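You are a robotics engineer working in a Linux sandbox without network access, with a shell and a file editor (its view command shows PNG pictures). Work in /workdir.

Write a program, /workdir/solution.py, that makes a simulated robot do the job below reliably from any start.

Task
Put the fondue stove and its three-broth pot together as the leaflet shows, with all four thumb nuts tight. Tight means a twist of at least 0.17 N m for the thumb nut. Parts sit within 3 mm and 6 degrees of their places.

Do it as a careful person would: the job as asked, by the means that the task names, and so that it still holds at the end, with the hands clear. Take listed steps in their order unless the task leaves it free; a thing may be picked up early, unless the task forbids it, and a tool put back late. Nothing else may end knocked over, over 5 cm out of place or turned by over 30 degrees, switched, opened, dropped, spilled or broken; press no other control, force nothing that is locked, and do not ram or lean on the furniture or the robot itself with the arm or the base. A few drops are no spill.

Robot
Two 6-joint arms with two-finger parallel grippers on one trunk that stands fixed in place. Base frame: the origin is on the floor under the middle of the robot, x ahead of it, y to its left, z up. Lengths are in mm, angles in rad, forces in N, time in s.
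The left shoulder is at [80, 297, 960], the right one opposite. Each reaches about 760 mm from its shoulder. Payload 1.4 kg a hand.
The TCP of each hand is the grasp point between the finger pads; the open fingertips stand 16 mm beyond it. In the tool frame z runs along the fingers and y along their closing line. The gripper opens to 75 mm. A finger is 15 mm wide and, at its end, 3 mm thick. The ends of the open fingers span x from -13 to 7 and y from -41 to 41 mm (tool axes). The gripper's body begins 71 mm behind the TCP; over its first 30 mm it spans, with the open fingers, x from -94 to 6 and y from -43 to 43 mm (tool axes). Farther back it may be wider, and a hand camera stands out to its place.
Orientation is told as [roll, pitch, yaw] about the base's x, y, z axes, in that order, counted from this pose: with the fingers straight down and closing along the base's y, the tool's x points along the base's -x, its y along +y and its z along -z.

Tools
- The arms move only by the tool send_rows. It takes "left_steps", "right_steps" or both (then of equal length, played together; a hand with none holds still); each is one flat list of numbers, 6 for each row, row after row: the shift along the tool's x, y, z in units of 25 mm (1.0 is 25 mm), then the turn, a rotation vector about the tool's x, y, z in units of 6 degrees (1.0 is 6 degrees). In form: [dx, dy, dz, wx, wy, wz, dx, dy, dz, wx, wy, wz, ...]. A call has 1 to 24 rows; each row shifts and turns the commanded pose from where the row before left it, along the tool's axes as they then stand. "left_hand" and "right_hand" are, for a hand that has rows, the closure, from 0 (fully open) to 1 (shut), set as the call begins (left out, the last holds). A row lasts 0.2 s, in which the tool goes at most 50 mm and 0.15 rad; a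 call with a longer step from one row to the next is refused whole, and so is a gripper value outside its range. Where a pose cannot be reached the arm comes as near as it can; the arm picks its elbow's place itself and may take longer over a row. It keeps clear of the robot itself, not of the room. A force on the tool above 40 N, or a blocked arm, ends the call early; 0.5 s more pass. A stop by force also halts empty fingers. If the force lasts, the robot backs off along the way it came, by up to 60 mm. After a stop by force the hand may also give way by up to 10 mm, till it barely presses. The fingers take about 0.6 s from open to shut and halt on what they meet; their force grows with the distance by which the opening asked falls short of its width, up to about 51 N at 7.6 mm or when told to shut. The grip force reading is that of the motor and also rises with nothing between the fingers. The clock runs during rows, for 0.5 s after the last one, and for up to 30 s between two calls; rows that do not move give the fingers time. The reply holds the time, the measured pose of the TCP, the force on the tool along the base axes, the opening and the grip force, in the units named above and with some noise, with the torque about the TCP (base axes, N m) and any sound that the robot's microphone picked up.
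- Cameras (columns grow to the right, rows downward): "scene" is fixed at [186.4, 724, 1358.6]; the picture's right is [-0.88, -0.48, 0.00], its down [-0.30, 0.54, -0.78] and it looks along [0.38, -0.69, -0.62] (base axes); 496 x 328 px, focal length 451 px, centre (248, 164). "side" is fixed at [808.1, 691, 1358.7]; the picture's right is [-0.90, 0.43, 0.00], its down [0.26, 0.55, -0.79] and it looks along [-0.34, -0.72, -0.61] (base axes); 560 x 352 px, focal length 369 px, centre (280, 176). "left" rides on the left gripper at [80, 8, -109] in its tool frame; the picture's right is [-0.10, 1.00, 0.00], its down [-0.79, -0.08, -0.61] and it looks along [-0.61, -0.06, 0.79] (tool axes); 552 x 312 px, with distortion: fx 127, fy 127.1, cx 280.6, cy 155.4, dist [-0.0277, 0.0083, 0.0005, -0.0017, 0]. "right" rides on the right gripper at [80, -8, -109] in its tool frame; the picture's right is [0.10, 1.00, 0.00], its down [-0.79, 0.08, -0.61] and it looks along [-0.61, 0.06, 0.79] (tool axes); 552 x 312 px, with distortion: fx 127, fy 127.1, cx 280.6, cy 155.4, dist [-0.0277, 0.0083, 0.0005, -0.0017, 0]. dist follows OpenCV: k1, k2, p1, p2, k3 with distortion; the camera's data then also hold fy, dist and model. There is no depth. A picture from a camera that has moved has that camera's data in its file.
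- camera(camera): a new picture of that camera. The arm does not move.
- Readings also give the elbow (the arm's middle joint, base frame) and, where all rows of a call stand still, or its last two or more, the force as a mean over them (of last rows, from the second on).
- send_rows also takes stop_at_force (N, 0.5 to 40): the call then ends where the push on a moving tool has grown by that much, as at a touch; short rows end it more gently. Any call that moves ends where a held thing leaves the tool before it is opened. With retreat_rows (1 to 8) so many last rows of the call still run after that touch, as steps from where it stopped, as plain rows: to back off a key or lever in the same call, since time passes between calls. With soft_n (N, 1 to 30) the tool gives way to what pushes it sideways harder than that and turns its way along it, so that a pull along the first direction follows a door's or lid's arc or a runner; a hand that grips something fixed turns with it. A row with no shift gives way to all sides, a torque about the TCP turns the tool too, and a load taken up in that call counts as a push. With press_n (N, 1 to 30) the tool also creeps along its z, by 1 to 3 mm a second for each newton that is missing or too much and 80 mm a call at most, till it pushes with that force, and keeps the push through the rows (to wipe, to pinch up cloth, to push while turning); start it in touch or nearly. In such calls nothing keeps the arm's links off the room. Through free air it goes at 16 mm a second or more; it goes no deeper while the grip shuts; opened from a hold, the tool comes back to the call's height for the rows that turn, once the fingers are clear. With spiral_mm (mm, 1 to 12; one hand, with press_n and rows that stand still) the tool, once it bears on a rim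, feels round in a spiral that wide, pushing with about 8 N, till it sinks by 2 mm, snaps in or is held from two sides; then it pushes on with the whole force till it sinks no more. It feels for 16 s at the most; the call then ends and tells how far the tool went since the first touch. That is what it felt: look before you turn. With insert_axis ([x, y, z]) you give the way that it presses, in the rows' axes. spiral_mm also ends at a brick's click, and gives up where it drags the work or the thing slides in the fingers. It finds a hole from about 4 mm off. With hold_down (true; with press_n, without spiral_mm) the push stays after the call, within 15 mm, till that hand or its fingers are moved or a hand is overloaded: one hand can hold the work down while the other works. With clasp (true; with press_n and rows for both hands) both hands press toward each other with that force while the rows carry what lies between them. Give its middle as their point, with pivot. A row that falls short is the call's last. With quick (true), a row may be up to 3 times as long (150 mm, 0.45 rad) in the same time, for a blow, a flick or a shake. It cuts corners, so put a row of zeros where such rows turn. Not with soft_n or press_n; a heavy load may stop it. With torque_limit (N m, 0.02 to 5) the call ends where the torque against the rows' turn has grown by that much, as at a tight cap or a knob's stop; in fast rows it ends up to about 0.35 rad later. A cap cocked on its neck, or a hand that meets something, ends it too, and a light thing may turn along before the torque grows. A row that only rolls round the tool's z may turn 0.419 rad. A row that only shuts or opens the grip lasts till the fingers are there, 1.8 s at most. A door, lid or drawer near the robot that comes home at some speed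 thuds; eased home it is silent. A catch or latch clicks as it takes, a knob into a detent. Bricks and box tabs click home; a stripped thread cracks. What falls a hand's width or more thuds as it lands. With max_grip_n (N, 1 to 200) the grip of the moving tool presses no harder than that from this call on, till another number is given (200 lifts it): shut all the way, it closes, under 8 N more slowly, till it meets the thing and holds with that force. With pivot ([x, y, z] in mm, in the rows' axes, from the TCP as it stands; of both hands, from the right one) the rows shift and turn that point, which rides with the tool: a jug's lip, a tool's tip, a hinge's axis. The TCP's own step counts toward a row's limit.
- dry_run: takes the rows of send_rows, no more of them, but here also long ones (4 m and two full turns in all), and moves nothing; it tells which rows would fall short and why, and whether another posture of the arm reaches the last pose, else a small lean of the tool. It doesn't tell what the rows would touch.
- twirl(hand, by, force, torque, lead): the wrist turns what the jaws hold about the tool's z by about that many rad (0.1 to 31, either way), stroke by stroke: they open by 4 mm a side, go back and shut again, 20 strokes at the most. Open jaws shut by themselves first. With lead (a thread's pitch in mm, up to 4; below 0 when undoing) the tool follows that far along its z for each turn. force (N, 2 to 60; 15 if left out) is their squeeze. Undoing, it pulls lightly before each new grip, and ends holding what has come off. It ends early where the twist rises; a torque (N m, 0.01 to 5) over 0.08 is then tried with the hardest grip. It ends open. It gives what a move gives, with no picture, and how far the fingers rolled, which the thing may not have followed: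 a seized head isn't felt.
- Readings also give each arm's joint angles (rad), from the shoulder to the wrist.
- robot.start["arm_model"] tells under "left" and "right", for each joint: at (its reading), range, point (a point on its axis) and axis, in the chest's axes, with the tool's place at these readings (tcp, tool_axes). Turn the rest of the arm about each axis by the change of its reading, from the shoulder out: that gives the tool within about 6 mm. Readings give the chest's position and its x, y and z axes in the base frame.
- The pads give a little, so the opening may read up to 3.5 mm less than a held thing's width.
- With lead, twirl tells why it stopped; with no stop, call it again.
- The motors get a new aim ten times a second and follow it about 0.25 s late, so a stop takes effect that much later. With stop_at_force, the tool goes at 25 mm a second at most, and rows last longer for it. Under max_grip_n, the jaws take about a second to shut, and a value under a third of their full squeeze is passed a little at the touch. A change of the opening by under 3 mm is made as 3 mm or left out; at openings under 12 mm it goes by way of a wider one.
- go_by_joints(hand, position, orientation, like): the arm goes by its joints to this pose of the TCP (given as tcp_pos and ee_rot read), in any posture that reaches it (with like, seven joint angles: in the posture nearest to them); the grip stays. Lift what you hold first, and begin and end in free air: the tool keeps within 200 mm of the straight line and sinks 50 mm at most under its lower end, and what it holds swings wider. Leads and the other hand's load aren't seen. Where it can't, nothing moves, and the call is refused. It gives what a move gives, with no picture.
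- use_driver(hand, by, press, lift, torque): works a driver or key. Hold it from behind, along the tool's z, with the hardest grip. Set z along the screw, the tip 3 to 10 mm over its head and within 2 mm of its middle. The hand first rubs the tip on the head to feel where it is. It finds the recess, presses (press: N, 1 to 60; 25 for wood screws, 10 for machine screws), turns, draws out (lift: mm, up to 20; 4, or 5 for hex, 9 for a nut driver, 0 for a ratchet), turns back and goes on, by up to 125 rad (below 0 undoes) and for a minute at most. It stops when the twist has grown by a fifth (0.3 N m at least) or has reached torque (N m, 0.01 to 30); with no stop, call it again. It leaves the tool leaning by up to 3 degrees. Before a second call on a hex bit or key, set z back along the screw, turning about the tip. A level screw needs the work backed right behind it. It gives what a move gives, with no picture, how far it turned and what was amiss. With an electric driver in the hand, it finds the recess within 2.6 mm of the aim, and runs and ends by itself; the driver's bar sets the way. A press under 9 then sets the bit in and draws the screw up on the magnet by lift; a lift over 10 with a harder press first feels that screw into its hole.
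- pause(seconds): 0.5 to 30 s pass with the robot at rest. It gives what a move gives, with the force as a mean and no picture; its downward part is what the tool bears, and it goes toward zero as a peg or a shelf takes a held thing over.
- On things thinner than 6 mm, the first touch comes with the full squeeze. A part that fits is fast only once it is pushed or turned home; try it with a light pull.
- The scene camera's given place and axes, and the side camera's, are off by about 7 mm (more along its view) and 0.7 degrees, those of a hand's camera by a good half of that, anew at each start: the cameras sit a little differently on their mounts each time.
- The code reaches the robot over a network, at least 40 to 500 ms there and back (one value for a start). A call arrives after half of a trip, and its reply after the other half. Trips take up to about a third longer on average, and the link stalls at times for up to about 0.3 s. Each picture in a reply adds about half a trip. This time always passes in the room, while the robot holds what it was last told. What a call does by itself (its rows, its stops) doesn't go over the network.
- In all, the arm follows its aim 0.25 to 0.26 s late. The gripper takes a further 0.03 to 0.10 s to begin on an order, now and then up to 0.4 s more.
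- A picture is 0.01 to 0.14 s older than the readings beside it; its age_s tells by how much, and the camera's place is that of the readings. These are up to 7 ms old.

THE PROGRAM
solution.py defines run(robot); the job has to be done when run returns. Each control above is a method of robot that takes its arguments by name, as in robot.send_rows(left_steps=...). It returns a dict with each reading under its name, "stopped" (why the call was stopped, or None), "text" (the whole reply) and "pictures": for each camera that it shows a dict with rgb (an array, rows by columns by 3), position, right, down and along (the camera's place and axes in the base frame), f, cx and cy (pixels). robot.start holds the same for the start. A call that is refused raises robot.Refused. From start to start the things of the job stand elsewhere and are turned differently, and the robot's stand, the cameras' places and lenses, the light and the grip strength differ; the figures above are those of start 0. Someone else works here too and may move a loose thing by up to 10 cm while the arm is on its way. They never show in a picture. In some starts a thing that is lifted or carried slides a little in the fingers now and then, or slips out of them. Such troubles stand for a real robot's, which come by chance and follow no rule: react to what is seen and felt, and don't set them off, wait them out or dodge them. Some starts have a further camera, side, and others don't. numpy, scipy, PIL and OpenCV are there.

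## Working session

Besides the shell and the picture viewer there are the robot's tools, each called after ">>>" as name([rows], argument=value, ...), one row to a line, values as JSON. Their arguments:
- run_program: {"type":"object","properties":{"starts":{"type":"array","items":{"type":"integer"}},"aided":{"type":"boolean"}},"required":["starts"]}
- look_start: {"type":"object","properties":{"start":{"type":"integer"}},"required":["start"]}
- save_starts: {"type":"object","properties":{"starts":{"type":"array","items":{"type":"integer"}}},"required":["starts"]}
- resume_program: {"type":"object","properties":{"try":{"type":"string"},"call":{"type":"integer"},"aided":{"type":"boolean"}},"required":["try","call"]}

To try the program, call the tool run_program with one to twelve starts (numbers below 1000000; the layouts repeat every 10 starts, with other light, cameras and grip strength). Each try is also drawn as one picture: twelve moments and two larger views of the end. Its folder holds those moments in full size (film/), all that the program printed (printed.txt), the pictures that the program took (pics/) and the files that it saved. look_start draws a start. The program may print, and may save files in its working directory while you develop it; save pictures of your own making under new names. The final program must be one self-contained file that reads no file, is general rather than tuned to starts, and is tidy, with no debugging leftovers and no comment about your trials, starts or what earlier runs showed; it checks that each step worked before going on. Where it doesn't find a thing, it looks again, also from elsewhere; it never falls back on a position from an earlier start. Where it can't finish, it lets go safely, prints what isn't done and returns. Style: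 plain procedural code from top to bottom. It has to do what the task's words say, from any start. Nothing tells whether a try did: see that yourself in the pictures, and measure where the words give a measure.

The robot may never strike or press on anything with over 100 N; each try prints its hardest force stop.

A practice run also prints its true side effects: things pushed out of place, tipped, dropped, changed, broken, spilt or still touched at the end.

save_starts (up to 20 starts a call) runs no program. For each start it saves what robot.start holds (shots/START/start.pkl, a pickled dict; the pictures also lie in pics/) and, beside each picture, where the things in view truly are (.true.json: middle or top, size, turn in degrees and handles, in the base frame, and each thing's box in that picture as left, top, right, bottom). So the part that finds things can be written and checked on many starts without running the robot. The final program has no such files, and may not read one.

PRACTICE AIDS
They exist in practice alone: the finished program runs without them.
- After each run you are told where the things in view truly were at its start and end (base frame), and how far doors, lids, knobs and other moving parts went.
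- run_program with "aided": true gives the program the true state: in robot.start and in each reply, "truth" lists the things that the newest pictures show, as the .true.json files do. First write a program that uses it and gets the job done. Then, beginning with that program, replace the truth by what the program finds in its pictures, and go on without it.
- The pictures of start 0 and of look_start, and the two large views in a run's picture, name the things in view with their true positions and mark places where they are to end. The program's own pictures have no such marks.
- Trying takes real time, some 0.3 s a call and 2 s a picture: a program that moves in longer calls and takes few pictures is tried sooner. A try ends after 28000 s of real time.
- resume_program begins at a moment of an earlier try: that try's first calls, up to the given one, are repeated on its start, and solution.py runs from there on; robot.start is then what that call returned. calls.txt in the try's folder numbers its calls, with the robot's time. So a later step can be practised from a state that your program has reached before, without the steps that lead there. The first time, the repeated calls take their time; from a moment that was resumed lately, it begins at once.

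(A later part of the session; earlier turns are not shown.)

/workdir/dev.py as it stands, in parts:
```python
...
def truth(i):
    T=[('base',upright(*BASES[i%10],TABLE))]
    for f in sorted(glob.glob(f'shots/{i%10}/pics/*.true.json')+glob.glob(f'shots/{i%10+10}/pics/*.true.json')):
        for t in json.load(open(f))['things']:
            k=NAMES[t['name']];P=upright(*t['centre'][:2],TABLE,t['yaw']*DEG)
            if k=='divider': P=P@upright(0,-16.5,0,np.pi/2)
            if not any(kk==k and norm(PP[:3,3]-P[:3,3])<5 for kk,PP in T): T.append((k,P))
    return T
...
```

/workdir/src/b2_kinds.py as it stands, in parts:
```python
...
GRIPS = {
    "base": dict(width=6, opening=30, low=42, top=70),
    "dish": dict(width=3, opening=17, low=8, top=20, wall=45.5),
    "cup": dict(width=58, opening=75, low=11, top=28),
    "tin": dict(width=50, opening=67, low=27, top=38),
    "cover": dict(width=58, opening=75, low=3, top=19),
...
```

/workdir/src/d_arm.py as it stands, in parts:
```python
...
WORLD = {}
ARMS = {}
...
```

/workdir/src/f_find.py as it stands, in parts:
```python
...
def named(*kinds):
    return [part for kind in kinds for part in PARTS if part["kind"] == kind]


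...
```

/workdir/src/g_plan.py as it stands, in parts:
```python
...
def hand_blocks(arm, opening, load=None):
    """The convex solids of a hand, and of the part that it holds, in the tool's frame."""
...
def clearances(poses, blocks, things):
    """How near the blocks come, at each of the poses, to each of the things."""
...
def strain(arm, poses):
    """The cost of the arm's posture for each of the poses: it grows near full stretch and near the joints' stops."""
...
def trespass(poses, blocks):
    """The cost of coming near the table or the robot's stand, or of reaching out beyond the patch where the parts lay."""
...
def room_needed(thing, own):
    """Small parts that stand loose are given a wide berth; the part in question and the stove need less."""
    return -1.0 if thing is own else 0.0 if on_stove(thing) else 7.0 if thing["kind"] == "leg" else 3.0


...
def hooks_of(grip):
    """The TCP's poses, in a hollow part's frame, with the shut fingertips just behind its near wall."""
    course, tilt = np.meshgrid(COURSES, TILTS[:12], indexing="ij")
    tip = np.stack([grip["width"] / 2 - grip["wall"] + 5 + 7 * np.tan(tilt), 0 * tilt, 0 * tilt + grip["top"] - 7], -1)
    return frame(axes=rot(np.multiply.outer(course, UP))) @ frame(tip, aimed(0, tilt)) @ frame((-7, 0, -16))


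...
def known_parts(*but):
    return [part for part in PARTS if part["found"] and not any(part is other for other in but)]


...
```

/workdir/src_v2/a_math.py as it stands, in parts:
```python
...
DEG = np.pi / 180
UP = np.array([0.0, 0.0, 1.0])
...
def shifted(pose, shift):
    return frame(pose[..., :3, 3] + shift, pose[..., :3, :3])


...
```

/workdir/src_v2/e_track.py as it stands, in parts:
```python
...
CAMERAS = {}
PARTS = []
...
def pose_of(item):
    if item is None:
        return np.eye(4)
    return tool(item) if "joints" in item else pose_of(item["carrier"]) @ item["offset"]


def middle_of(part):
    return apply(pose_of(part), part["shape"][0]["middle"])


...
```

```bash
cd /workdir && cat src/f_find.py src/h_survey.py
```

```text
# ---------------------------------------------------------------- finding parts

STANDING = upright(0, 0, TABLE)
LYING = frame((-40, 0, TABLE + 11), rot((0, 90 * DEG, 0)))


def shades(colours, table):
    """Log brightness against the table's, and two hues that do not depend on the light."""
    return np.concatenate([np.log((colours[..., :1] + 8) / (table + 8)), colours[..., 1:] / (colours[..., :1] + 12)], -1)


def prepare(view):
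    """Works out how like each look each pixel is, and how far the view is free of the known things."""
    if "likeness" not in view:
        seen = shades(view["tones"], np.percentile(view["tones"][..., 0], 75))
        off = np.sum(((seen[:, :, None] - shades(TONES, 160)) / SPREADS) ** 2, -1)
        view["likeness"] = (1 / (1 + off ** 2 / 4)).astype(np.float32)
    pixels = np.stack(np.meshgrid(*(np.arange(0, size + 3, 4) for size in view["size"])), -1)
    depth, _, owner = trace(scene_for(view) + view["blinds"], view["pose"][:3, 3], rays(view, pixels.reshape(-1, 2)))
    view["free"] = np.where(owner < 0, 1e4, depth).reshape(pixels.shape[:2])


def rate(view, shape, pose, shifts):
    """How well a view shows the shape at the pose under each of the shifts, and how much the view counts there."""
    eye = view["pose"][:3, 3]
    scores, counts = np.zeros(len(shifts)), np.zeros(len(shifts))
    places = apply(pose, shape[0]["middle"]) + shifts
    tiles = np.where(within(view, project(view, places), 4), np.round(unit(places - eye) * 4) @ [1, 10, 100], np.nan)
    for tile in np.unique(tiles[np.isfinite(tiles)]):
        own = np.flatnonzero(tiles == tile)
        middle = shifts[own[np.argmin(norm(shifts[own] - shifts[own].mean(0)))]]
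        edges = expected_edges({**view, "blinds": []}, [{"shape": shape, "pose": shifted(pose, middle)}], [0])
        total = edges["worth"].sum()
        if total < 2:
            continue
        picks = np.searchsorted(np.cumsum(edges["worth"]), (np.arange(28) + 0.5) / 28 * total)
        edges = {key: value[picks] for key, value in edges.items()}
        points = edges["world"] + (shifts[own] - middle)[:, None]
        pixels = project(view, points)
        sides = [np.clip(np.round(pixels + k * edges["normal"]).astype(int), 0, view["size"] - 1) for k in (-1.6, 1.6)]
        low, high = (view["tones"][side[..., 1], side[..., 0]] for side in sides)
        strength = contrast((high - low) / (25 + (high[..., :1] + low[..., :1]) / 2), edges["change"], edges["vague"])
        like = [view["likeness"][side[..., 1], side[..., 0], look] for side, look in zip(sides, edges["looks"].T)]
        like = np.where(edges["outward"] > 0, like[0], np.where(edges["outward"] < 0, like[1], np.minimum(*like))) \
            * (0.5 + 0.5 * np.minimum(*like))
        cells = (sides[0] + 2) // 4
        open_ = within(view, pixels) & (view["free"][cells[..., 1], cells[..., 0]] > norm(points - eye) - 5)
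        shown = np.clip((strength - 0.03) / 0.17, 0, 1) * (0.25 + 0.75 * like)
        scores[own] = (shown * open_).sum(1) / np.maximum(open_.sum(1), 1)
        counts[own] = open_.mean(1) ** 2 * min(1.0, total / 15) * (300 / max(norm(places[own[0]] - eye), 200))
    return scores, counts


def vote(views, shape, pose, shifts):
    scores, counts = np.array([rate(view, shape, pose, shifts) for view in views]).swapaxes(0, 1)
    return (scores * counts).sum(0) / (counts.sum(0) + 0.12 * len(views) ** 0.7)


def lattice(low, high, step):
    """Level shifts on a grid."""
    x, y = np.meshgrid(np.arange(low[0], high[0] + 0.01, step), np.arange(low[1], high[1] + 0.01, step))
    return np.stack([x.ravel(), y.ravel(), np.zeros(x.size)], 1)


def yaws_of(period, step):
    return np.arange(-period / 2, period / 2, step) * DEG if period else [0]


def seek(part, views, low, high, rest, period):
    """Yields again and again the best score and pose that are left for a part in the attitude rest."""
    foot, body = KINDS[part["kind"]]["foot"], part["shape"][:1]
    plain = "profile" in body[0] and lean_of(rest) < 0.1
    shifts = lattice(low, high, 4)
    scores = np.max([vote(views, body, upright(0, 0, 0, yaw) @ rest, shifts) for yaw in yaws_of(0 if plain else period, 12)], 0)
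    while True:
        for other in PARTS:
            if other["found"] and abs(pose_of(other)[2, 3] - rest[2, 3]) < 14:
                scores[norm(shifts[:, :2] - middle_of(other)[:2]) < foot + KINDS[other["kind"]]["foot"] - 6] = 0
        best, left = (0.0, rest), scores.copy()
        for _ in range(5):
            peak, rough = shifts[left.argmax()], left.max()
            if rough <= 0.7 * best[0]:
                break
            left[norm(shifts - peak) < 20] = 0
            near = peak + lattice((-4, -4), (4, 4), 4 / 3)
            rough = vote(views, body, rest, near).max() if plain else rough
            for yaw in yaws_of(period, 5):
                pose = upright(0, 0, 0, yaw) @ rest
                fine = (vote(views, part["shape"], pose, near) + rough) / 2
                if fine.max() > best[0]:
                    best = fine.max(), shifted(pose, near[fine.argmax()])
        yield best


def named(*kinds):
    return [part for kind in kinds for part in PARTS if part["kind"] == kind]


def align(view):
    """Turns a camera's believed pose by some degrees, until the known parts fall on their images."""
    parts = [thing for thing in scene_for(view) if thing["kind"] != "finger"]
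    edges = expected_edges(view, parts + view["fingers"], range(len(parts)), 5)
    edges = {key: value[edges["worth"] == 1] for key, value in edges.items()}
    steps = np.arange(-9, 10) * DEG
    turns = np.array([(0, 0, 0, x, y, z) for x in steps for y in steps for z in steps])
    poses = nudged(view["pose"], turns[norm(turns) < 9.5 * DEG])
    pixels = np.stack([project(view, edges["world"], pose) for pose in poses], 1)
    best = poses[np.clip(edge_strength(view, edges, pixels, 2.0), 0, 0.4).sum(0).argmax()]
    believe(view["camera"], best, doubts(8, 8, 1.5, 1.5), parts[0])
    move_view(view, pose_of(view["camera"]))


def find(parts, views, least="likely", doubt=3, patch=ROOM, fallen=False):
    """Seeks parts on a patch of the table in all the views together; fallen lets a leg lie on its side."""
    riders = [other for other in PARTS if other["found"] and any(other["carrier"] is part for part in parts)]
    for part in parts + riders:
        part["found"] = False
    for view in views if parts else ():
        prepare(view)
    seekers = {part["kind"]: [seek(part, views, *patch, STANDING, KINDS[part["kind"]]["period"])]
               + [seek(part, views, *patch, LYING, 180)] * (fallen and part["kind"] == "leg") for part in parts}
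    for part in parts:
        part["score"], pose = max((next(seeker) for seeker in seekers[part["kind"]]), key=lambda pair: pair[0])
        if part["score"] > KINDS[part["kind"]]["likely" if riders else least]:
            reset(part, pose, doubts(doubt, 0.02, 0.01, 4))
            part["seat"] = None
    for rider in riders:
        rider["found"] = True


def recall(views):
    """Gives earlier views the camera poses that fit all that is known now."""
    for view in views:
        arm = view["camera"]["carrier"]
        move_view(view, forward(arm, view["angles"] + arm["errors"])[0] @ view["camera"]["offset"])
    return views

# ---------------------------------------------------------------- looking about

# Where the left and the right hand look from: x, y, z, course and tilt in degrees.
STATIONS = [((390, 220, 1000, -15, 25), (390, -260, 1000, 15, 25)),
            ((430, 330, 930, 5, 22), (430, -100, 930, 10, 22)),
            ((560, 240, 930, -5, 32), (560, -290, 930, -10, 32)),
            ((430, 80, 930, -15, 22), (380, -320, 930, -20, 18)),
            ((290, 270, 940, 0, 5), (290, -130, 940, 10, 5))]
PLAINEST_FIRST = [("base", "pot", "ring"), ("tin", "cover", "cup", "leg"), ("dish", "guard", "snuffer", "nut", "divider")]
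WIDE = (7, 6, 5, 4, 3, 2, 2)


def look(name, reaches=(5, 4, 3, 2, 2)):
    view = take_view(name)
    digest(view, reaches)
    return view


def missing(*kinds):
    return [part for part in named(*(kinds or KINDS)) if not part["found"]]


def survey():
    """Finds all the parts, and learns meanwhile how the arms' readings err."""
    for kind, facts in KINDS.items():
        for _ in range(facts["count"]):
            part = {"kind": kind, "shape": SHAPES[kind], "carrier": None, "offset": np.eye(4), "found": False, "seat": None}
            PARTS.append(enlist(part, np.zeros(6)))
    views = []
    for places in STATIONS:
        glide({name: [station(*place)] for name, place in zip(SIDES, places)})
        for name in SIDES:
            view = take_view(name)
            if not views:
                find(named("ring", "tin", "cover", "leg", "base"), [view], "sure", 60)
            elif len(views) == 1:
                align(view)
            digest(view, WIDE)
            views.append(view)
        if len(views) == 2:
            find(missing("base", "pot", "cup"), recall(views), "sure", 8)
    for kinds in PLAINEST_FIRST:
        find(named(*kinds), recall(views))
    points = np.concatenate([apply(pose_of(part), SKINS[part["kind"]]) for part in known_parts()])
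    WORLD.update(patch=(points.min(0), points.max(0)), hull=ConvexHull(points[:, :2]).equations)
    note("survey", " ".join(f"{p['kind'][:3]}{p['score'] * 100:.0f}" for p in PARTS))


def absent(part):
    """Whether the last picture should have shown a part and didn't."""
    return part["shown"] > 4 and part["support"] < 0.3


def regain(part, view, doubt, pivot=None):
    """Where a part fits a view badly, tries whether it has shifted or turned by more than its edges can be followed."""
    if not part["found"] or part["shown"] < 4 or part["support"] > 0.7:
        return
    support, cov, items = part["support"], WORLD["cov"].copy(), [dict(item) for item in WORLD["items"]]
    pivot, dice = frame(middle_of(part) if pivot is None else pivot), np.random.default_rng(0)
    for scale in (1, 0.5, 0.25):
        things = scene_for(view)
        edges = expected_edges(view, things, [k for k, thing in enumerate(things) if thing is part], 4)
        moves = nudged(pivot, dice.normal(size=(1500, 6)) * doubt * scale) @ inv(pivot)
        points = edges["world"][:, None, None] @ np.swapaxes(moves[:, :3, :3], 1, 2)
        strength = edge_strength(view, edges, project(view, points[:, :, 0] + moves[:, :3, 3]), 1 + scale)
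        best = moves[(edges["worth"] @ np.clip(strength, 0, 0.25)).argmax()]
        part["offset"] = inv(pose_of(part["carrier"])) @ best @ pose_of(part)
    unsettle(part, doubt / 2, pivot)
    digest(view, (3, 2, 2))
    note("  regain", part["kind"], f"{support:.2f} {part['support']:.2f}")
    if part["support"] < support + 0.12:
        WORLD["cov"] = cov
        for item, before in zip(WORLD["items"], items):
            item.update(before)
        move_view(view, pose_of(view["camera"]))


def find_near(part, views):
    """Seeks a part on the table round the place where it was."""
    place = middle_of(part)[:2]
    find([part], views, "sure", patch=(place - 140, place + 140), fallen=True)
    note("  find near", part["kind"], f"{part['score']:.2f}", middle_of(part)[:2] - place, f"lean {lean_of(pose_of(part)) / DEG:.0f}")
    if part["found"]:
        digest(views[-1])


def review(view, *but):
    """Follows up the loose parts that should show plainly in a view and don't."""
    for part in known_parts(*but):
        if not part["carrier"] and part["shown"] > 15 and part["support"] < 0.15 and part is not PARTS[0]:
            find_near(part, [view])
            part["found"] = True


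def go_aside(arm, place, side):
    """Takes a hand to where its camera sees a place from above and from one side."""
    away = (place - arm["points"][0]) * [1, 1, 0]
    course = bearing(away) + side * 25 * DEG
    tallest = max(apply(pose_of(part), SKINS[part["kind"]])[:, 2].max() for part in known_parts())
    spot = arm["points"][0] + unit(away) * np.clip(norm(away), 380, 630) - 70 * heading(course)
    poses = frame(np.r_[spot[:2], tallest + 55], aimed(course, TILTS))
    travel(arm, best_of(poses, strain(arm, poses) + 3 * TILTS), 75)


def look_for(part, arm, view):
    """Seeks a part round the place where it was, in this view and in two more."""
    place, views, part["found"] = middle_of(part), [view], False
    for side in (1, -1):
        go_aside(arm, place, side)
        views.append(look(arm["name"], WIDE))
    find_near(part, views)
    review(views[-1], part)


def search():
    """Looks all over the table for the parts whose places aren't known."""
    views = []
    for places in STATIONS:
        for name, place in zip(SIDES, places):
            if missing():
                travel(ARMS[name], station(*place), 75)
                views.append(look(name, WIDE))
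        if missing():
            parts = missing()
            find(parts, recall(views), "likely" if places is STATIONS[-1] else "sure", fallen=True)
            note("  search", [(part["kind"], round(part["score"], 2), middle_of(part).round().tolist()) for part in parts])
```

```bash
cd /workdir && ls runs | tail -20; grep -n "CURVE" runs/014_start26/notes.txt | cut -c1-170 | head -60; tail -12 runs/014_start26/notes.txt | cut -c1-200; cat x2.py
```

```text
009_start6
009_start9
010_start6
010_start9
011_start6
012_start4
012_start6
012_start9
013_start0
013_start16
013_start19
013_start4
013_start6
013_start9
014_start21
014_start23
014_start24
014_start26
014_start28
014_start29
60:191 CURVE 0:-0.06 11:0.18 22:0.49 34:0.33 47:0.21 57:0.47 71:0.14 81:0.47 94:0.34 107:0.26 118:0.46 open 0.02
62:219 CURVE 0:-0.08 10:0.46 22:0.38 35:0.15 44:0.50 59:0.21 69:0.44 82:0.35 95:0.16 105:0.55 119:0.23 open -0.02
64:248 CURVE 0:0.12 11:0.15 21:0.51 34:0.30 46:0.19 57:0.45 71:0.15 81:0.49 94:0.30 107:0.21 117:0.49 open 0.02
66:276 CURVE 0:-0.11 11:0.16 21:0.50 34:0.34 47:0.19 57:0.45 71:0.16 81:0.52 94:0.33 107:0.22 117:0.44 open 0.01
248 CURVE 0:0.12 11:0.15 21:0.51 34:0.30 46:0.19 57:0.45 71:0.15 81:0.49 94:0.30 107:0.21 117:0.49 open 0.02
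250  after [494.7 -49.5 -1.2] [-66.9 -67.3 108.2]
276 CURVE 0:-0.11 11:0.16 21:0.50 34:0.34 47:0.19 57:0.45 71:0.16 81:0.52 94:0.33 107:0.22 117:0.44 open 0.01
278  after [494.7 -49.4 -1.2] [-67. -67.3 108.2]
278 flip inf 125
281  hover nut 1.00/45 [1.2 0.5 -0.]
283  hover nut 0.95/42 [0.1 0.1 -0.]
285  at [-0.8 -0.7 -0.6 -0. 0. 0.1]
286  width 23.6 50.9
287  shut nut 0.75/27 [1.3 -0.1 -0.1 -0.1 0.2 -0.]
289  lifted nut 0.73/26 [1.2 -0.1 -0.4 -0.1 -0.4 -0.] 23.6 [0.1, -0.5, -2.1]
290 STOP stopped in row 24 (left hand): the force on the tool passed its limit at 54 N (the readings are from after the stop); the commanded pose is now the measured one
def truth_of(word):
    T = next((r["truth"] for n, k, r in _LOG[::-1] if r.get("truth")), [])
    return [(np.round(t["centre"]).tolist(), round(t.get("tilt", 0))) for t in T if word in t["name"]]

def curve(nut):
    for rep in range(4):
        WORLD["tried"].clear(); plan = best_strokes(nut); arm, grip, name = plan["arm"], plan["grip"], plan["arm"]["name"]
        travel(arm, shifted(pose_of(nut) @ grip, UP * 30), 38)
        look_at_stove(arm, 2)
        glide({name: [pose_of(nut) @ upright(0, 0, 1.5) @ grip]}, pace=10); settle(arm, pose_of(nut) @ upright(0, 0, 1.5) @ grip, 1.5, 2)
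        set_jaws(arm, 0); before = tool(arm); poses = arc(nut, grip, 0, plan["span"], 12 * DEG); out = [f"0:{WORLD['reply'][name + '_moment'][2]:.2f}"]
        for pose in poses:
            glide({name: [pose]}, pace=12, free=False)
            r = WORLD["robot"].pause(seconds=0.5)
            out.append(f"{-gap(tool(arm), before)[5] / DEG:.0f}:{r[name + '_moment'][2]:.2f}" + ("!" + (r["text"] + WORLD["reply"]["text"]).split("crack")[0][-20:] if "crack" in r["text"] + WORLD["reply"]["text"] else ""))
        set_jaws(arm, 38); r = WORLD["robot"].pause(seconds=0.5)
        note("CURVE", " ".join(out), "open", r[name + "_moment"][2])
        rise(arm, 30); look_at_stove(arm, 6)
        note(" after", err(pose_of(PARTS[0]))[[0, 1, 5]], err(nut["offset"])[:3])

def flip(nut):
    holds = HOLDS["nut"]; picks = pick_costs(nut, holds); plans = []
    for spot in free_spots(nut, 25, lambda s: stretch_cost(s, picks, 450))[:4]:
        for lean in (125, 135, 145):
          for k, t in enumerate(TILTS):
            if t < 44 * DEG: continue
            rel = frame((0, 0, TABLE + 19), rot((0, lean * DEG, 0))) @ frame((0, 0, -6.5))
            goals = np.array([upright(*spot, c) @ rel for c in COURSES])
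            for name, arm in ARMS.items():
                cost = pose_costs(arm, goals @ holds[0, k, 0], 42, known_parts(nut), nut, 45); c = picks[name][:, k, 0].argmin()
                plans.append(dict(cost=cost.min() + picks[name][c, k, 0] - lean / 10, part=nut, arm=arm, grip=holds[c, k, 0], goal=goals[cost.argmin()] @ upright(0, 0, 0, -COURSES[c]), lean=lean))
    plan = cheapest(plans); arm = plan["arm"]; note("flip", plan["cost"], plan["lean"])
    pick(plan); travel(arm, held_at(nut, plan["goal"], 30)); glide({arm["name"]: [held_at(nut, plan["goal"], 2)]}, pace=10)
    set_jaws(arm, 42); free_hands(); note("TRUTH", truth_of("nut"))

def only(part, seat):
    others = [p for p in named(part["kind"]) if p is not part and not p["seat"]]
    for p in others: p["seat"] = {"x": 1}
    done = fill(seat)
    for p in others: p["seat"] = None
    return done

def run(robot):
    begin(robot)
    seats = WORLD["seats"]; x, y = pose_of(PARTS[0])[:2, 3]; dish = pose_of(named("dish")[0])[:2, 3]
    nuts = [s for s in seats if s["kind"] == "nut"]; legs = [s for s in seats if s["kind"] == "leg"]
    if x < 525 and y > -78:
        fill(nuts[3]); curve(filled_by(nuts[3]))
        nut = max((n for n in named("nut") if not n["seat"]), key=lambda n: room_round(middle_of(n)[None], n)[0])
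        flip(nut)
        plan = best_move([nut], nuts[2]); nuts[2]["offset"] = inv(pose_of(PARTS[0])) @ plan["goal"]; pick(plan)
        try: put(plan["arm"], nuts[2])
        finally: note("TRUTH", truth_of("nut"))
    elif x < 525:
        for k, (leg, seat) in enumerate(zip(named("leg"), legs)):
            try:
                plan = best_move([leg], seat); arm = plan["arm"]; pick(plan)
                if k: glide({arm["name"]: [nudged(tool(arm), np.r_[0, 0, 0, 0.2 * heading(k * 2.0)])]})
                set_jaws(arm, 50); free_hands(); note("TRUTH", truth_of("leg"))
            except RuntimeError as e: note("TROUBLE", e); free_hands()
            only(leg, seat)
    elif x > 625 or dish[0] > 765:
        fill(seats[0]); fill(seats[1])
    elif y < -75:
        globals()["tighten"] = lambda nut: None
        for seat in nuts: fill(seat)
    else:
        for seat in seats[:6]: fill(seat)
    for arm in ARMS.values(): send_home(arm)
```

```bash
cd /workdir && cut -c1-150 runs/014_start23/notes.txt | head -60
```

```text
15 survey bas51 pot39 rin64 tin56 cov55 cup68 snu66 dis41 gua40 leg65 leg59 leg55 leg53 nut56 nut56 nut54 nut54 div49
15 draw base 708 [655.3 -93.3 740. 0. 0. 0.] [-39. -18. 0.]
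18  hover base 0.89/250 [0.5 -0.4 0.4]
20  hover base 0.88/255 [0.2 0.2 0.2]
23  at [-5.5 1. -0.8 -0.1 -0.5 0.1]
24  width 5.5 56.2
26  hover base 0.84/226 [0.2 -0.4 -0.]
29  hover base 0.85/218 [-0. 0.2 0.]
30  at [-0.3 -0.8 0.1 0.1 -0.2 0.1]
31  width 5.5 55.5
40  drawn base 0.83/230 [-35.1 -13.7 0.7] [618.5 -103.3 740. -0. 0. 2.]
40 fit dish [618.6 -103.3] left cost 8.9 tilt 50 
43  hover dish 0.78/193 [-0.3 -1. -0.]
43   find near leg 0.36 [0. 0.] lean 0
47   regain dish 0.47 0.66
47  hover dish 0.66/122 [5. -1.7 2.6]
48 TROUBLE the fingers don't get round the dish 
51 fit dish [618.5 -103.1] left cost 10.7 tilt 50 
53  hover dish 0.72/194 [-4.7 1.6 0.]
56  hover dish 0.78/132 [0.2 0. 0.]
57 TROUBLE the fingers don't get round the dish 
60 fit dish [618.5 -102.8] left cost 11.2 tilt 50 
62  hover dish 0.79/174 [1.9 -5.3 -0.]
65  hover dish 0.76/139 [-0.4 -0.6 0.]
67  at [2.3 -0. 0.7 0.3 0.2 0.1]
68  width 3.2 55.8
69  shut dish 0.72/85 [-2.5 -0.6 0.3 0.1 -0.8 -0.3]
71  lifted dish 0.76/75 [-2.2 -0.6 -0.5 0.4 -1. -0.2] 3.2 [1.6, 0.5, -3.5]
74   regain base 0.57 0.58
74  over dish 0.89/70 base 0.57/204 [-3.4 4. 13. 0.9 1.4 -0.6]
78   regain base 0.45 0.56
86   above dish 0.90/61 [-1.5 -0.4 1.7 -0.1 0.4 -0.1]
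90   regain base 0.68 0.48
90  probe dish 0.89/61 [-1.1 -0.8 0.2 0.1 0.6 -0.5]
91   felt dish 0.89/61 [-0.9 -2.4 -5.5 -0.9 -0.8 -0.1]
92   regain base 0.64 0.48
92  spiral dish 0.93/58 [0.1 -1.5 -4.4 -1.1 -1. -0.2] base 0.64/200 [616.9 -101.8 1.8]
96   regain base 0.68 0.63
96  left dish 0.71/127 [-0.2 -0.4 0.6 -0.4 -0.3 -0.] base 0.68/239 [617.1 -101.5 1.8]
96 fit cup [617. -101.8] right cost 4.0 tilt 35 
100   regain cup 0.66 0.67
100  hover cup 0.66/75 [0.8 0.6 0.]
102   regain cup 0.70 0.67
102  hover cup 0.70/80 [0.1 -0.1 0.]
103  at [0.4 -0.6 -0.2 -0. 0. -0.4]
104  width 56.8 55.6
105  shut cup 0.97/61 [-2.3 0.3 -0.6 0. 0.3 0.4]
107  lifted cup 0.74/54 [-2.4 0.4 -0.3 -0. 0.8 0.4] 56.8 [-0.6, 0.2, -3.3]
109  over cup 0.90/50 base 0.81/235 [-1.3 0.7 21.7 0.2 1.1 -0.1]
117   above cup 0.89/45 [1.8 0.6 4.5 0.1 -0.4 -0.]
126  probe cup 0.90/29 [0.7 0.1 -6.3 -0.2 0.2 0.1]
130   regain cup 0.63 0.56
130  left cup 0.63/36 [1. -1. -0.2 -0.6 -0.6 0.2] base 0.82/264 [617.3 -104.4 2.1]
```

```bash
cd /workdir && cat show.py txt.py t18.py | head -70; python txt.py 014_start23 44 45 46 48 55 57 | cut -c1-420
```

```text
# show.py run scale cols n[:l,t,r,b] ...   overlays of the believed scene on the pictures of calls n (crop in the turned picture); n- = no overlay
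exec(open('dev.py').read())
run,s,cols=sys.argv[1],float(sys.argv[2]),int(sys.argv[3]);run=os.path.basename(glob.glob(f'runs/{run}*')[0])
L=loadlog(run);S=pickle.load(open(f'runs/{run}/seen.pkl','rb'));ims=[];crop=None
def logged(n):
    v=make_view(next(iter(L[n][2]['pictures'].values())));v['pose']=S[n]['pose']
    return v,[dict(kind=k,pose=P,shape=SHAPES[k] if k!='finger' else FINGERS[1 if y>0 else -1]) for k,P,_,_,y in S[n]['things']]
for a in sys.argv[4:]:
    a,_,c=a.partition(':');n=max(k for k in S if k<=int(a.rstrip('-')));crop=[int(int(x)*s) for x in c.split(',')] if c else crop
    v,T=logged(n);im=draw(v,None if a[-1]=='-' else T,s)
    if crop: im=im[crop[1]:crop[3],crop[0]:crop[2]].copy()
    cv2.putText(im,str(n),(3,14),0,.5,(0,255,255));ims.append(im)
grid(ims,cols)
import pickle,sys,glob
L=pickle.load(open(glob.glob(f'runs/{sys.argv[1]}*/log.pkl')[0],'rb'))
for n in sys.argv[2:]:
    name,k,r=L[int(n)];print(n,name,{a:(len(b)//6 if isinstance(b,list) else b) for a,b in k.items()},'|',' / '.join(l for l in r['text'].split('\n') if not l.startswith(('left_','right_','chest','t:')))[:500])
# t18.py run arm a b : commanded and measured steps
exec(open('dev.py').read())
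def told_track(run):
    L=pickle.load(open(f'runs/{run}/log.pkl','rb'));R=Replay(L);connect(R);out={}
    for n,(name,k,r) in enumerate(L):
        if name!='send_rows': continue
        take_readings(r)
        for a,arm in ARMS.items():
            if a+'_steps' not in k: continue
            for row in np.reshape(k[a+'_steps'],(-1,6)): arm['told']=arm['told']@frame(row[:3]*25,rot(row[3:]*6*DEG))
            if r['stopped'] or 'out of reach' in r['text']: start_afresh(arm)
            out[n,a]=(inverse(arm,arm['told'],arm['angles'])[0],arm['angles'].copy(),arm['told'].copy(),forward(arm,arm['angles'])[0],len(k[a+'_steps'])//6,r[a+'_ft_force'])
    return out
if __name__=='__main__':
    run,a=sys.argv[1:3];f=f'/tmp/told_{run}.pkl'
    if not os.path.exists(f): pickle.dump(told_track(run),open(f,'wb'))
    T=pickle.load(open(f,'rb'));prev=None
    for lo,hi in zip(sys.argv[3::2],sys.argv[4::2]):
      for (n,b),x in T.items():
        if b!=a: continue
        if prev and int(lo)<=n<=int(hi):
            fm=lambda v,d=2:' '.join(f'{u:.{d}f}'.replace('0.','.',1) if abs(u)<1 else f'{u:.{d}f}' for u in v)
            print(n,'cmd',fm((x[0]-prev[0])[:3]/DEG),'| got',fm((x[1]-prev[1])/DEG),'| lag',fm((x[0]-x[1])[:4]/DEG,1),'| d',fm((x[3]-prev[3])[:3,3],1))
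        prev=x
44 send_rows {'left_steps': 4} | left joints allow a turn about the tool's z of: [1.745, -2.269]
45 send_rows {'left_steps': 3} | left joints allow a turn about the tool's z of: [1.745, -2.269]
46 send_rows {'left_steps': 2} | left joints allow a turn about the tool's z of: [1.745, -2.269]
48 send_rows {'left_steps': 3} | left joints allow a turn about the tool's z of: [1.92, -2.094]
55 send_rows {'left_steps': 2} | left joints allow a turn about the tool's z of: [2.269, -1.745]
57 send_rows {'left_steps': 3} | left joints allow a turn about the tool's z of: [2.269, -1.745]
```

```bash
cd /workdir && python show.py 014_start23 2 2 43:140,60,420,312 47:140,60,420,312 53:140,60,420,312 56:140,60,420,312 && ls v/m.png
```

```text
v/m.png
```

View /workdir/v/m.png

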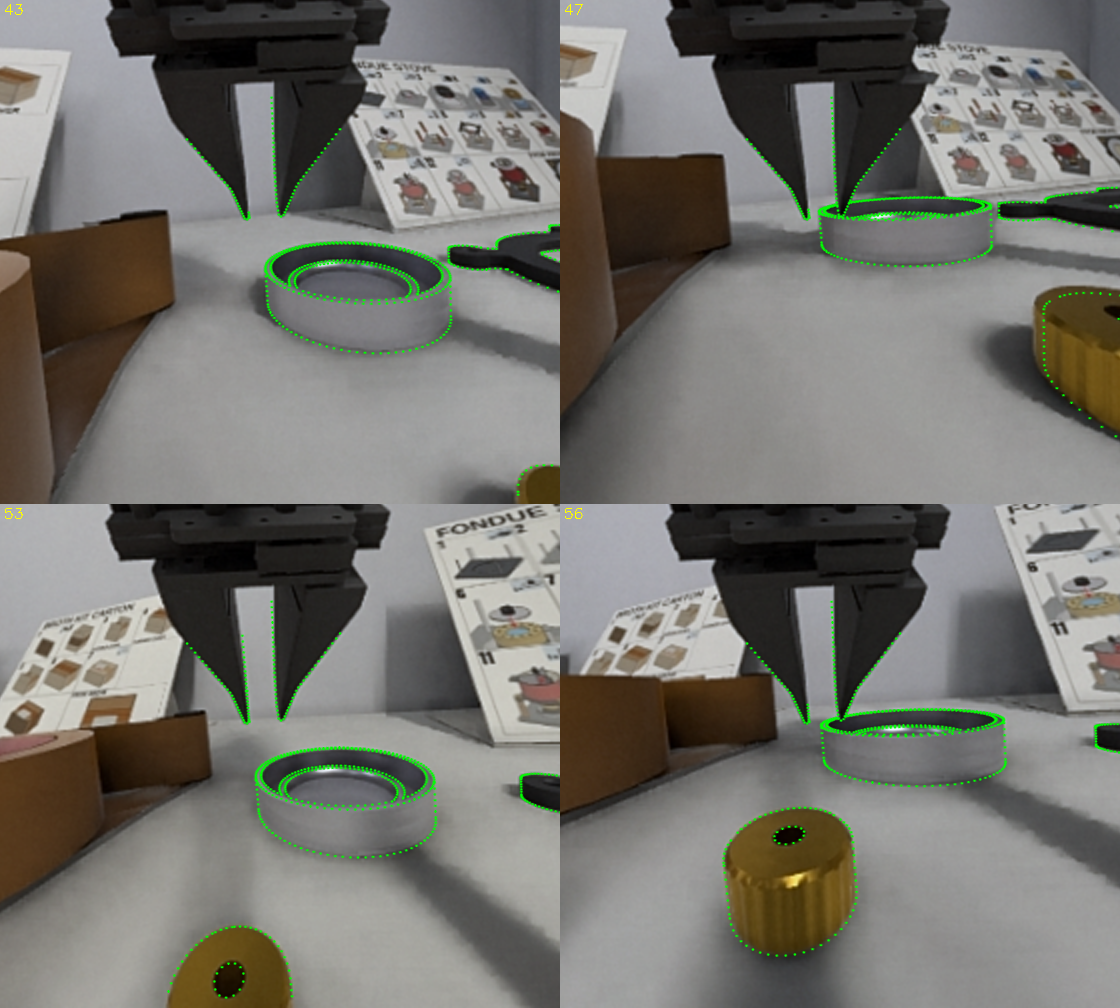

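```bash
cd /workdir && export OMP_NUM_THREADS=1 OPENBLAS_NUM_THREADS=1; python t18.py 014_start23 left 41 68
```

```text
42 cmd -39.42 23.74 -30.78 | got -39.50 24.09 -32.95 6.80 -8.47 -5.89 | lag -.0 -.9 2.3 -1.5 | d 180.1 383.2 -51.7
44 cmd .08 1.02 4.33 | got .04 .74 5.95 -6.12 .15 -.47 | lag .0 -.7 .7 -1.1 | d -7.0 -.3 -33.7
45 cmd .00 .00 -1.54 | got .01 -.26 -1.34 -.05 .12 .01 | lag .0 -.4 .5 .4 | d 6.8 .8 12.4
46 cmd .00 .09 .55 | got .02 -.06 1.14 .46 -.21 -.36 | lag -.0 -.2 -.1 -.0 | d -6.2 -1.1 -8.5
48 cmd .59 1.53 -.51 | got .46 1.15 -.76 -3.30 2.19 2.24 | lag .1 .1 .2 -.8 | d 10.4 .0 .5
49 cmd -.07 -.85 .08 | got .04 -.25 -.76 -.09 .20 .09 | lag .0 -.5 1.0 -.5 | d 4.3 .4 8.5
50 cmd -.00 -.00 .00 | got .05 -.10 .91 .00 .12 .02 | lag -.0 -.4 .1 -.5 | d -3.5 -.6 -5.4
51 cmd .09 -4.64 -1.67 | got -.12 -4.68 -1.21 4.78 -.02 .27 | lag .2 -.3 -.4 1.0 | d 2.5 1.4 49.2
52 cmd 5.77 -4.61 12.77 | got 6.24 -5.05 12.03 -1.73 26.85 22.33 | lag -.3 .1 .4 -1.0 | d -32.2 -13.0 -21.3
54 cmd -.40 2.04 2.81 | got -.57 2.20 2.60 -4.86 .56 1.08 | lag -.1 -.0 .6 -1.2 | d -2.7 7.3 -29.0
55 cmd .35 -.53 .06 | got .23 -.12 .31 -.56 .23 .00 | lag -.0 -.5 .3 -.7 | d .7 -2.0 .8
57 cmd -.35 2.41 -1.12 | got -.25 1.94 -1.31 -1.21 -.10 -.04 | lag -.1 .0 .5 -1.3 | d 4.1 2.5 -9.4
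58 cmd -.06 -.23 -.35 | got -.18 -.10 .66 -.25 .02 -.02 | lag -.0 -.1 -.5 -.1 | d -2.2 2.1 -2.7
59 cmd .00 .00 -.00 | got -.04 .05 -.47 -.00 .06 .03 | lag .0 -.2 -.0 -.1 | d 2.1 .6 2.6
60 cmd -.22 -4.73 -.87 | got -.16 -4.91 -.14 4.98 -.02 -.05 | lag -.0 .0 -.7 1.0 | d -1.3 1.8 41.9
61 cmd -5.28 6.60 -10.93 | got -5.43 6.61 -11.91 5.10 -27.08 -22.83 | lag .1 -.0 .2 -1.1 | d 18.2 2.5 -7.1
63 cmd .44 2.98 .07 | got .33 2.19 1.34 -5.32 -.66 -.91 | lag .2 .8 -1.0 -.0 | d 5.4 -4.7 -19.6
64 cmd .05 .33 -.71 | got .05 .88 -1.67 1.36 .09 .05 | lag .2 .2 -.1 .6 | d .2 -.4 -2.2
66 cmd .21 1.40 1.65 | got .20 1.25 1.94 -2.68 .16 .10 | lag .2 .4 -.4 -.4 | d -3.9 -2.3 -20.5
67 cmd .02 .01 -.67 | got -.02 .18 -.40 .12 -.12 -.06 | lag .3 .2 -.7 .8 | d .8 -.0 .4
68 cmd -.00 .00 -.00 | got .19 -.06 -.38 .77 .55 .05 | lag .1 .3 -.3 .1 | d -.4 -.7 1.1
```

```bash
cd /workdir && cut -c1-150 runs/014_start28/notes.txt | head -24; ls runs/014_start28; grep -v "hover\| at \| width\| shut\|regain\|lifted\|over \|above\|lower" runs/014_start29/notes.txt | cut -c1-140
```

```text
15 survey bas49 pot38 rin63 tin58 cov52 cup66 snu60 dis42 gua39 leg61 leg56 leg55 leg53 nut53 nut52 nut50 nut48 div50
15 draw base 667 [607.3 -50.7 740. 0. 0. 0.] [-42. 9. 0.]
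18  hover base 0.84/246 [1. -0.2 0.1]
20  hover base 0.86/241 [0.1 0.1 0.1]
21  at [0.8 0.5 0.9 -0.1 -0.1 0.]
22  width 5.6 52.6
24  hover base 0.89/216 [0.7 0.1 -0.]
27  hover base 0.90/223 [0.5 0.8 0.1]
28  at [0.5 0.4 1.1 0.1 0.1 0.]
29  width 5.6 53.0
38  drawn base 0.90/214 [-37.5 5.8 0.8] [571.4 -45.4 740. 0. 0. -1.3]
38 park leg [524.2 183.3] left cost 11.5 tilt 45 
41  hover leg 0.93/83 [-2.4 -0.7 -0.]
41   find near leg 0.41 [136. 6.7] lean 90
43  hover leg 0.99/59 [0.1 -0. -0.]
43   find near nut 0.24 [0. 0.] lean 0
45  at [0.6 -0.4 0.9 0.2 0.2 -0.2]
46  width 19.6 53.6
47  shut leg 1.00/33 [-3.8 -0.3 -1.7 -0.1 -0.4 0.1]
49  lifted leg 0.99/31 [-3.7 -0.4 -1.7 -0.2 -0.8 0.1] 19.6 [0.3, -0.2, -1.8]
61  parked leg 0.99/73 [4.4 -5.7 0. 0. 0. -0.]
61 TROUBLE no grip takes the dish to its place 
64 TROUBLE no grip takes the dish to its place 
67 TROUBLE no grip takes the dish to its place 
calls.txt
film
film.png
log.pkl
notes.txt
pics
printed.txt
seen.pkl
solution.py
state_15.pkl
state_70.pkl
15 survey bas58 pot38 rin64 tin59 cov47 cup54 snu58 dis53 gua44 leg48 leg47 leg47 leg41 nut49 nut47 nut43 nut35 div40
33   find near leg 0.56 [1.3 1.3] lean 0
33 TRUTH [([345.0, 232.0, 780.0], 0), ([654.0, 267.0, 780.0], 0), ([678.0, 219.0, 780.0], 0), ([280.0, 321.0, 780.0], 0)]
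33 fit leg [574.4 -35.4] left cost 1.4 tilt 50 
65  probe leg 0.90/49 [0.5 -0.2 -7.8 0.6 0.7 0.2]
73  left leg 0.97/85 [1.7 -0.4 0.6 -0.5 -0.6 0.1] base 0.69/208 [506.6 -102.1 -0.3]
97   find near leg 0.61 [-69.3 -10.7] lean 90
97 TRUTH [([274.0, 219.0, 750.0], 90), ([568.0, -33.0, 798.0], 0), ([678.0, 219.0, 780.0], 0), ([280.0, 321.0, 780.0], 0)]
97 park leg [377.3 -132.9] left cost 1.3 tilt 65 slant 0
119  parked leg 0.96/86 [5.7 -2. 0. 0. -0. 0.]
119 fit leg [573.7 -170.1] right cost 0.9 tilt 35 
142  probe leg 0.91/49 [0.7 0.4 4.8 -0.1 0.2 0.5]
143   felt leg 0.91/49 [1.1 -1.5 -73.7 -0.1 0.4 0.3]
144  spiral leg 0.96/47 [1.2 -0.1 -73.8 -0. 0.7 0.8] base 0.79/155 [506.5 -103.5 -0.5]
150  left leg 0.98/74 [1.7 0.5 0.8 0.4 -0.6 1.] base 0.86/140 [506.7 -103.4 -0.2]
169   find near leg 0.58 [1.3 -50.7] lean 90
169 TRUTH [([569.0, -167.0, 798.0], 180), ([568.0, -33.0, 798.0], 0), ([678.0, 219.0, 780.0], 0), ([286.0, 268.0, 750.0], 90)]
169 park leg [377.3 -142.9] left cost 1.5 tilt 65 slant 0
190  parked leg 0.91/79 [4.7 -0.8 0. 0. -0. 0.]
190 fit leg [439.5 -35.8] right cost 0.8 tilt 30 
217  probe leg 0.93/46 [3.9 2.2 3.3 -0.2 0.1 -0.]
218   felt leg 0.93/46 [0.5 1.2 -66.9 0. 1. -0.1]
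219  spiral leg 0.93/49 [0.2 1. -66.2 0.2 0.8 -0.1] base 0.84/205 [506.1 -103.4 -0.4]
225  left leg 0.97/66 [0.1 1.4 0.7 0.3 -0. -0.4] base 0.86/189 [506.4 -102.5 -0.2]
247   find near leg 0.52 [1.3 8.] lean 0
247 TRUTH [([569.0, -167.0, 798.0], 180), ([568.0, -33.0, 798.0], 0), ([682.0, 226.0, 780.0], 0), ([434.0, -33.0, 798.0], 0)]
247 fit leg [439.1 -169.1] left cost 1.8 tilt 55 
270  probe leg 1.00/52 [0.5 0.2 -8.8 0.9 0.4 -0.]
278  left leg 0.99/86 [0. -0.5 1.4 -0.6 -0.2 0.4] base 0.91/124 [507.3 -103.1 -0.6]
```

```bash
cd /workdir && cat dev.py t13.py t30.py
```

```text
import pickle,glob,json,sys,time,os
SRC=sorted(glob.glob('/workdir/src/*.py'))
for f in SRC: exec(compile(open(f).read(),f,'exec'))
np.set_printoptions(precision=2,suppress=True,linewidth=170)
NAMES={'steel drip dish':'dish','black burner cup':'cup','blue fuel tin':'tin','brass flame cover':'cover','snuffer lid':'snuffer','wooden leg':'leg','black support ring':'ring','red enamel pot':'pot','three-way divider':'divider','splash guard':'guard','thumb nut':'nut'}
BASES=[(551,-50),(601,0),(651,0),(651,-100),(601,-100),(601,-150),(501,-50),(601,-50),(601,-50),(501,-100)]
def truth(i):
    T=[('base',upright(*BASES[i%10],TABLE))]
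    for f in sorted(glob.glob(f'shots/{i%10}/pics/*.true.json')+glob.glob(f'shots/{i%10+10}/pics/*.true.json')):
        for t in json.load(open(f))['things']:
            k=NAMES[t['name']];P=upright(*t['centre'][:2],TABLE,t['yaw']*DEG)
            if k=='divider': P=P@upright(0,-16.5,0,np.pi/2)
            if not any(kk==k and norm(PP[:3,3]-P[:3,3])<5 for kk,PP in T): T.append((k,P))
    return T
def draw(view,things=None,s=2,flip=True):
    im=cv2.resize(np.clip(view['rgb'],0,255).astype(np.uint8)[...,::-1],None,fx=s,fy=s,interpolation=cv2.INTER_CUBIC)
    if things:
        e=expected_edges(view,things,range(len(things)))
        for p in e['pixel']: cv2.circle(im,tuple(int(round(x*16)) for x in (p+.5)*s-.5),10 if s<4 else 16,(0,255,0),-1,cv2.LINE_AA,4)
    return im[::-1,::-1].copy() if flip and view['focal'][0]<200 else im
def grid(ims,cols,out='v/m.png'):
    h=max(i.shape[0] for i in ims);w=max(i.shape[1] for i in ims);rows=-(-len(ims)//cols)
    M=np.zeros((h*rows,w*cols,3),np.uint8)
    for k,i in enumerate(ims): M[k//cols*h:k//cols*h+i.shape[0],k%cols*w:k%cols*w+i.shape[1]]=i
    cv2.imwrite(out,M)
def loadlog(run):
    L=pickle.load(open(f'runs/{run}/log.pkl','rb'))
    F={c:sorted(glob.glob(f'runs/{run}/pics/*_{c}.png'),key=lambda f:int(os.path.basename(f).split('_')[0])) for c in('left','right','scene','side')}
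    for n,(name,k,r) in enumerate(L):
        for c,p in r.get('pictures',{}).items():
            p['file']=F[c].pop(0)
            if 'rgb' not in p: p['rgb']=cv2.imread(p['file'])[...,::-1]
    return L
class Replay:
    Refused=RuntimeError
    def __init__(s,L): s.L=L;s.start=L[0][2];s.n=0
    def __getattr__(s,name):
        def f(**k):
            s.n+=1
            if s.n>=len(s.L) or s.L[s.n][0]!=name: raise SystemExit(f'replay ends at {s.n}')
            return s.L[s.n][2]
        return f
def views_of(L):
    """take the views of a log in turn"""
    R=Replay(L);connect(R);start_tracking(R.start);yield None
    for n in range(1,len(L)):
        if L[n][0]=='camera':
            R.n=n-1;v=take_view(L[n][1]['camera']);v['n']=n;yield v
        elif 'left_tcp_pos' in L[n][2]: take_readings(L[n][2])
import re,traceback as _tb
exec(open('dev.py').read())
O=[]
def err(P): return P[:2,3]
def print_(*a): pass
def note(*a): O.append(' '.join(str(np.round(x).astype(int)) if isinstance(x,np.ndarray) else str(x) for x in a).replace('cost ','').replace('tilt ','t').replace('right','R').replace('left','L'))
def pick(plan):
    plan['arm']['load_']=plan['part']
def put(arm,seat): arm['load_'].update(carrier=PARTS[0],offset=seat['offset'].copy(),seat=seat)
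def set_down(arm,spot): arm['load_'].update(offset=spot)
def hook(plan): plan['part']['offset']=plan['goal']
def tighten(nut):
    p=best_strokes(nut);O.append(f"[{p['arm']['name'][0]} span {p['span']/DEG:.0f} t{np.arccos(-p['grip'][2,2])/DEG:.0f} c{p['cost']:.1f}]" if np.isfinite(p['cost']) else '[NONE]')
def free_hands(): pass
def search(): pass
def grasp(part,arm,grip,op):
    part['offset']=shifted(part['offset'],np.array([float(x) for x in O[-1].split('[')[-1][:-1].split()]));raise RuntimeError('')
def setup(i):
    L=loadlog(f'007_start1{i}');g=views_of(L);next(g);O.clear()
    for k,P in truth(i): PARTS.append(enlist(dict(kind=k,shape=SHAPES[k],carrier=None,offset=P,found=True,seat=None),np.zeros(6)))
    pts=np.concatenate([apply(pose_of(p),SKINS[p['kind']]) for p in PARTS]);WORLD.update(patch=(pts.min(0),pts.max(0)),hull=ConvexHull(pts[:,:2]).equations)
    WORLD.update(seats=list_seats(), tried=[], draws=0, first_place=pose_of(PARTS[0])[:3, 3])
    if len(named('nut'))<4: WORLD['seats'].pop(13)
if __name__=='__main__':
  for i in map(int,sys.argv[1:]):
    t0=time.time();setup(i);_p=print;print=print_;assemble();print=_p
    print(i,'| '.join(re.sub(r'^fit (\w\w\w)\w* \[.*?\]',r'\1',o) for o in O),f'{time.time()-t0:.0f}s',flush=True)
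exec(open('t25.py').read().split("if __name__")[0])
def why(arm,poses,opening,things,own,rise,top=8):
    s0=strain(arm,poses);s1=strain(arm,shifted(poses,UP*rise));ok=np.isfinite(s0)&np.isfinite(s1);idx=np.argwhere(ok);print('reachable',np.isfinite(s0).sum(),ok.sum())
    if not ok.any(): return
    b=hand_blocks(arm,opening);ap=np.min([clearances(shifted(poses[ok],UP*z),b,things) for z in(0,18,40)],0);sp=ap-[room_needed(t,own) for t in things];tr=trespass(poses[ok],b)
    for j in np.argsort(-sp.min(1)+100*np.isinf(tr))[:top]: print(idx[j]*[10,5,1],f'strain {s0[ok][j]:.1f} {s1[ok][j]:.1f} tres {tr[j]:.1f}',[(t['kind'],round(x,1)) for t,x in zip(things,sp[j]) if x<4])
if __name__=='__main__':
  setup(3);d=named('dish')[0]
  for sh in ((-45,0,0),(-38,24,0)):
    PARTS[0]['offset']=upright(*(np.array([651,-100,740.])+sh));print(sh,room_round(apply(pose_of(PARTS[0]),SKINS['base']),PARTS[0]).min())
    why(ARMS['left'],place_of(WORLD['seats'][0])@HOLDS['dish'],17,known_parts(d),d,24,4)
  setup(8);d=named('dish')[0];why(ARMS['left'],pose_of(d)@HOLDS['dish'],17,known_parts(),d,45)
  print([(p['kind'],pose_of(p)[:2,3]) for p in named('leg','dish','ring')])
```

```bash
cd /workdir && export OMP_NUM_THREADS=1 OPENBLAS_NUM_THREADS=1; cat > t32.py <<'E'
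exec(open('dev.py').read())
def note(*a): print(*a)
def load(f):
    w,a,c,p=pickle.load(open(f,'rb'));WORLD.update(w);ARMS.update(a);CAMERAS.update(c);PARTS[:]=p
def why(arm,poses,opening,things,own,rise,top=8):
    s0=strain(arm,poses);s1=strain(arm,shifted(poses,UP*rise));ok=np.isfinite(s0)&np.isfinite(s1);idx=np.argwhere(ok);print('reachable',np.isfinite(s0).sum(),ok.sum())
    if not ok.any(): return
    b=hand_blocks(arm,opening);ap=np.min([clearances(shifted(poses[ok],UP*z),b,things) for z in(0,18,40)],0);sp=ap-[room_needed(t,own) for t in things];tr=trespass(poses[ok],b)
    for j in np.argsort(-sp.min(1)+100*np.isinf(tr))[:top]: print(idx[j],f'strain {s0[ok][j]:.1f} {s1[ok][j]:.1f} tres {tr[j]:.1f}',[(t['kind'],round(x,1)) for t,x in zip(things,sp[j]) if x<4])
if __name__=='__main__':
    for f in (15,70):
        load(f'runs/014_start28/state_{f}.pkl')
        print([(p['kind'],middle_of(p).round().tolist()) for p in PARTS]);print(ARMS['left']['errors']/DEG,WORLD['patch'])
    d=named('dish')[0];why(ARMS['left'],pose_of(d)@hooks_of(GRIPS['dish']),3,known_parts(),d,45)
    print([(k,P[:2,3]) for k,P in truth(8)])
E
python t32.py; python show.py 014_start28 2 1 41 43
```

```text
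[('base', [607.0, -51.0, 749.0]), ('pot', [715.0, -263.0, 785.0]), ('ring', [715.0, 139.0, 745.0]), ('tin', [443.0, -23.0, 759.0]), ('cover', [437.0, 63.0, 750.0]), ('cup', [435.0, -117.0, 754.0]), ('snuffer', [487.0, 284.0, 755.0]), ('dish', [793.0, 293.0, 750.0]), ('guard', [477.0, -247.0, 752.0]), ('leg', [562.0, 273.0, 780.0]), ('leg', [422.0, 189.0, 780.0]), ('leg', [671.0, 295.0, 780.0]), ('leg', [421.0, 305.0, 780.0]), ('nut', [571.0, 100.0, 746.0]), ('nut', [417.0, 123.0, 746.0]), ('nut', [518.0, 111.0, 746.0]), ('nut', [613.0, 303.0, 746.0]), ('divider', [493.0, -411.0, 826.0])]
[-1.23 -0.   -1.03  0.59 -2.03  1.  ] (array([ 404.17, -476.72,  740.  ]), array([839.67, 340.33, 859.  ]))
[('base', [572.0, -45.0, 749.0]), ('pot', [716.0, -263.0, 785.0]), ('ring', [714.0, 138.0, 745.0]), ('tin', [443.0, -24.0, 759.0]), ('cover', [436.0, 62.0, 749.0]), ('cup', [435.0, -118.0, 754.0]), ('snuffer', [486.0, 281.0, 755.0]), ('dish', [792.0, 298.0, 750.0]), ('guard', [478.0, -247.0, 751.0]), ('leg', [699.0, 282.0, 751.0]), ('leg', [421.0, 190.0, 780.0]), ('leg', [531.0, 183.0, 780.0]), ('leg', [419.0, 304.0, 780.0]), ('nut', [570.0, 101.0, 747.0]), ('nut', [416.0, 122.0, 746.0]), ('nut', [518.0, 110.0, 746.0]), ('nut', [610.0, 301.0, 747.0]), ('divider', [495.0, -410.0, 826.0])]
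[-1.09 -0.35 -0.31  0.3  -1.91  1.07] (array([ 404.17, -476.72,  740.  ]), array([839.67, 340.33, 859.  ]))
reachable 3 3
[35 11] strain 1.0 1.0 tres 1.0 [('dish', np.float64(3.5))]
[ 1 11] strain 1.0 1.1 tres 1.0 [('dish', np.float64(3.5)), ('leg', np.float64(3.1)), ('nut', np.float64(-3.9))]
[ 0 11] strain 0.8 0.8 tres 1.0 [('dish', np.float64(3.5)), ('nut', np.float64(-7.1))]
[('base', array([601., -50.])), ('dish', array([786., 295.])), ('cup', array([ 428., -116.])), ('tin', array([437., -22.])), ('cover', array([431.,  62.])), ('snuffer', array([483., 282.])), ('leg', array([555., 271.])), ('leg', array([416., 304.])), ('leg', array([664., 292.])), ('leg', array([417., 190.])), ('ring', array([708., 137.])), ('pot', array([ 705., -261.])), ('divider', array([ 485.43, -408.75])), ('guard', array([ 471., -245.])), ('nut', array([512., 109.])), ('nut', array([606., 299.])), ('nut', array([411., 123.]))]
```

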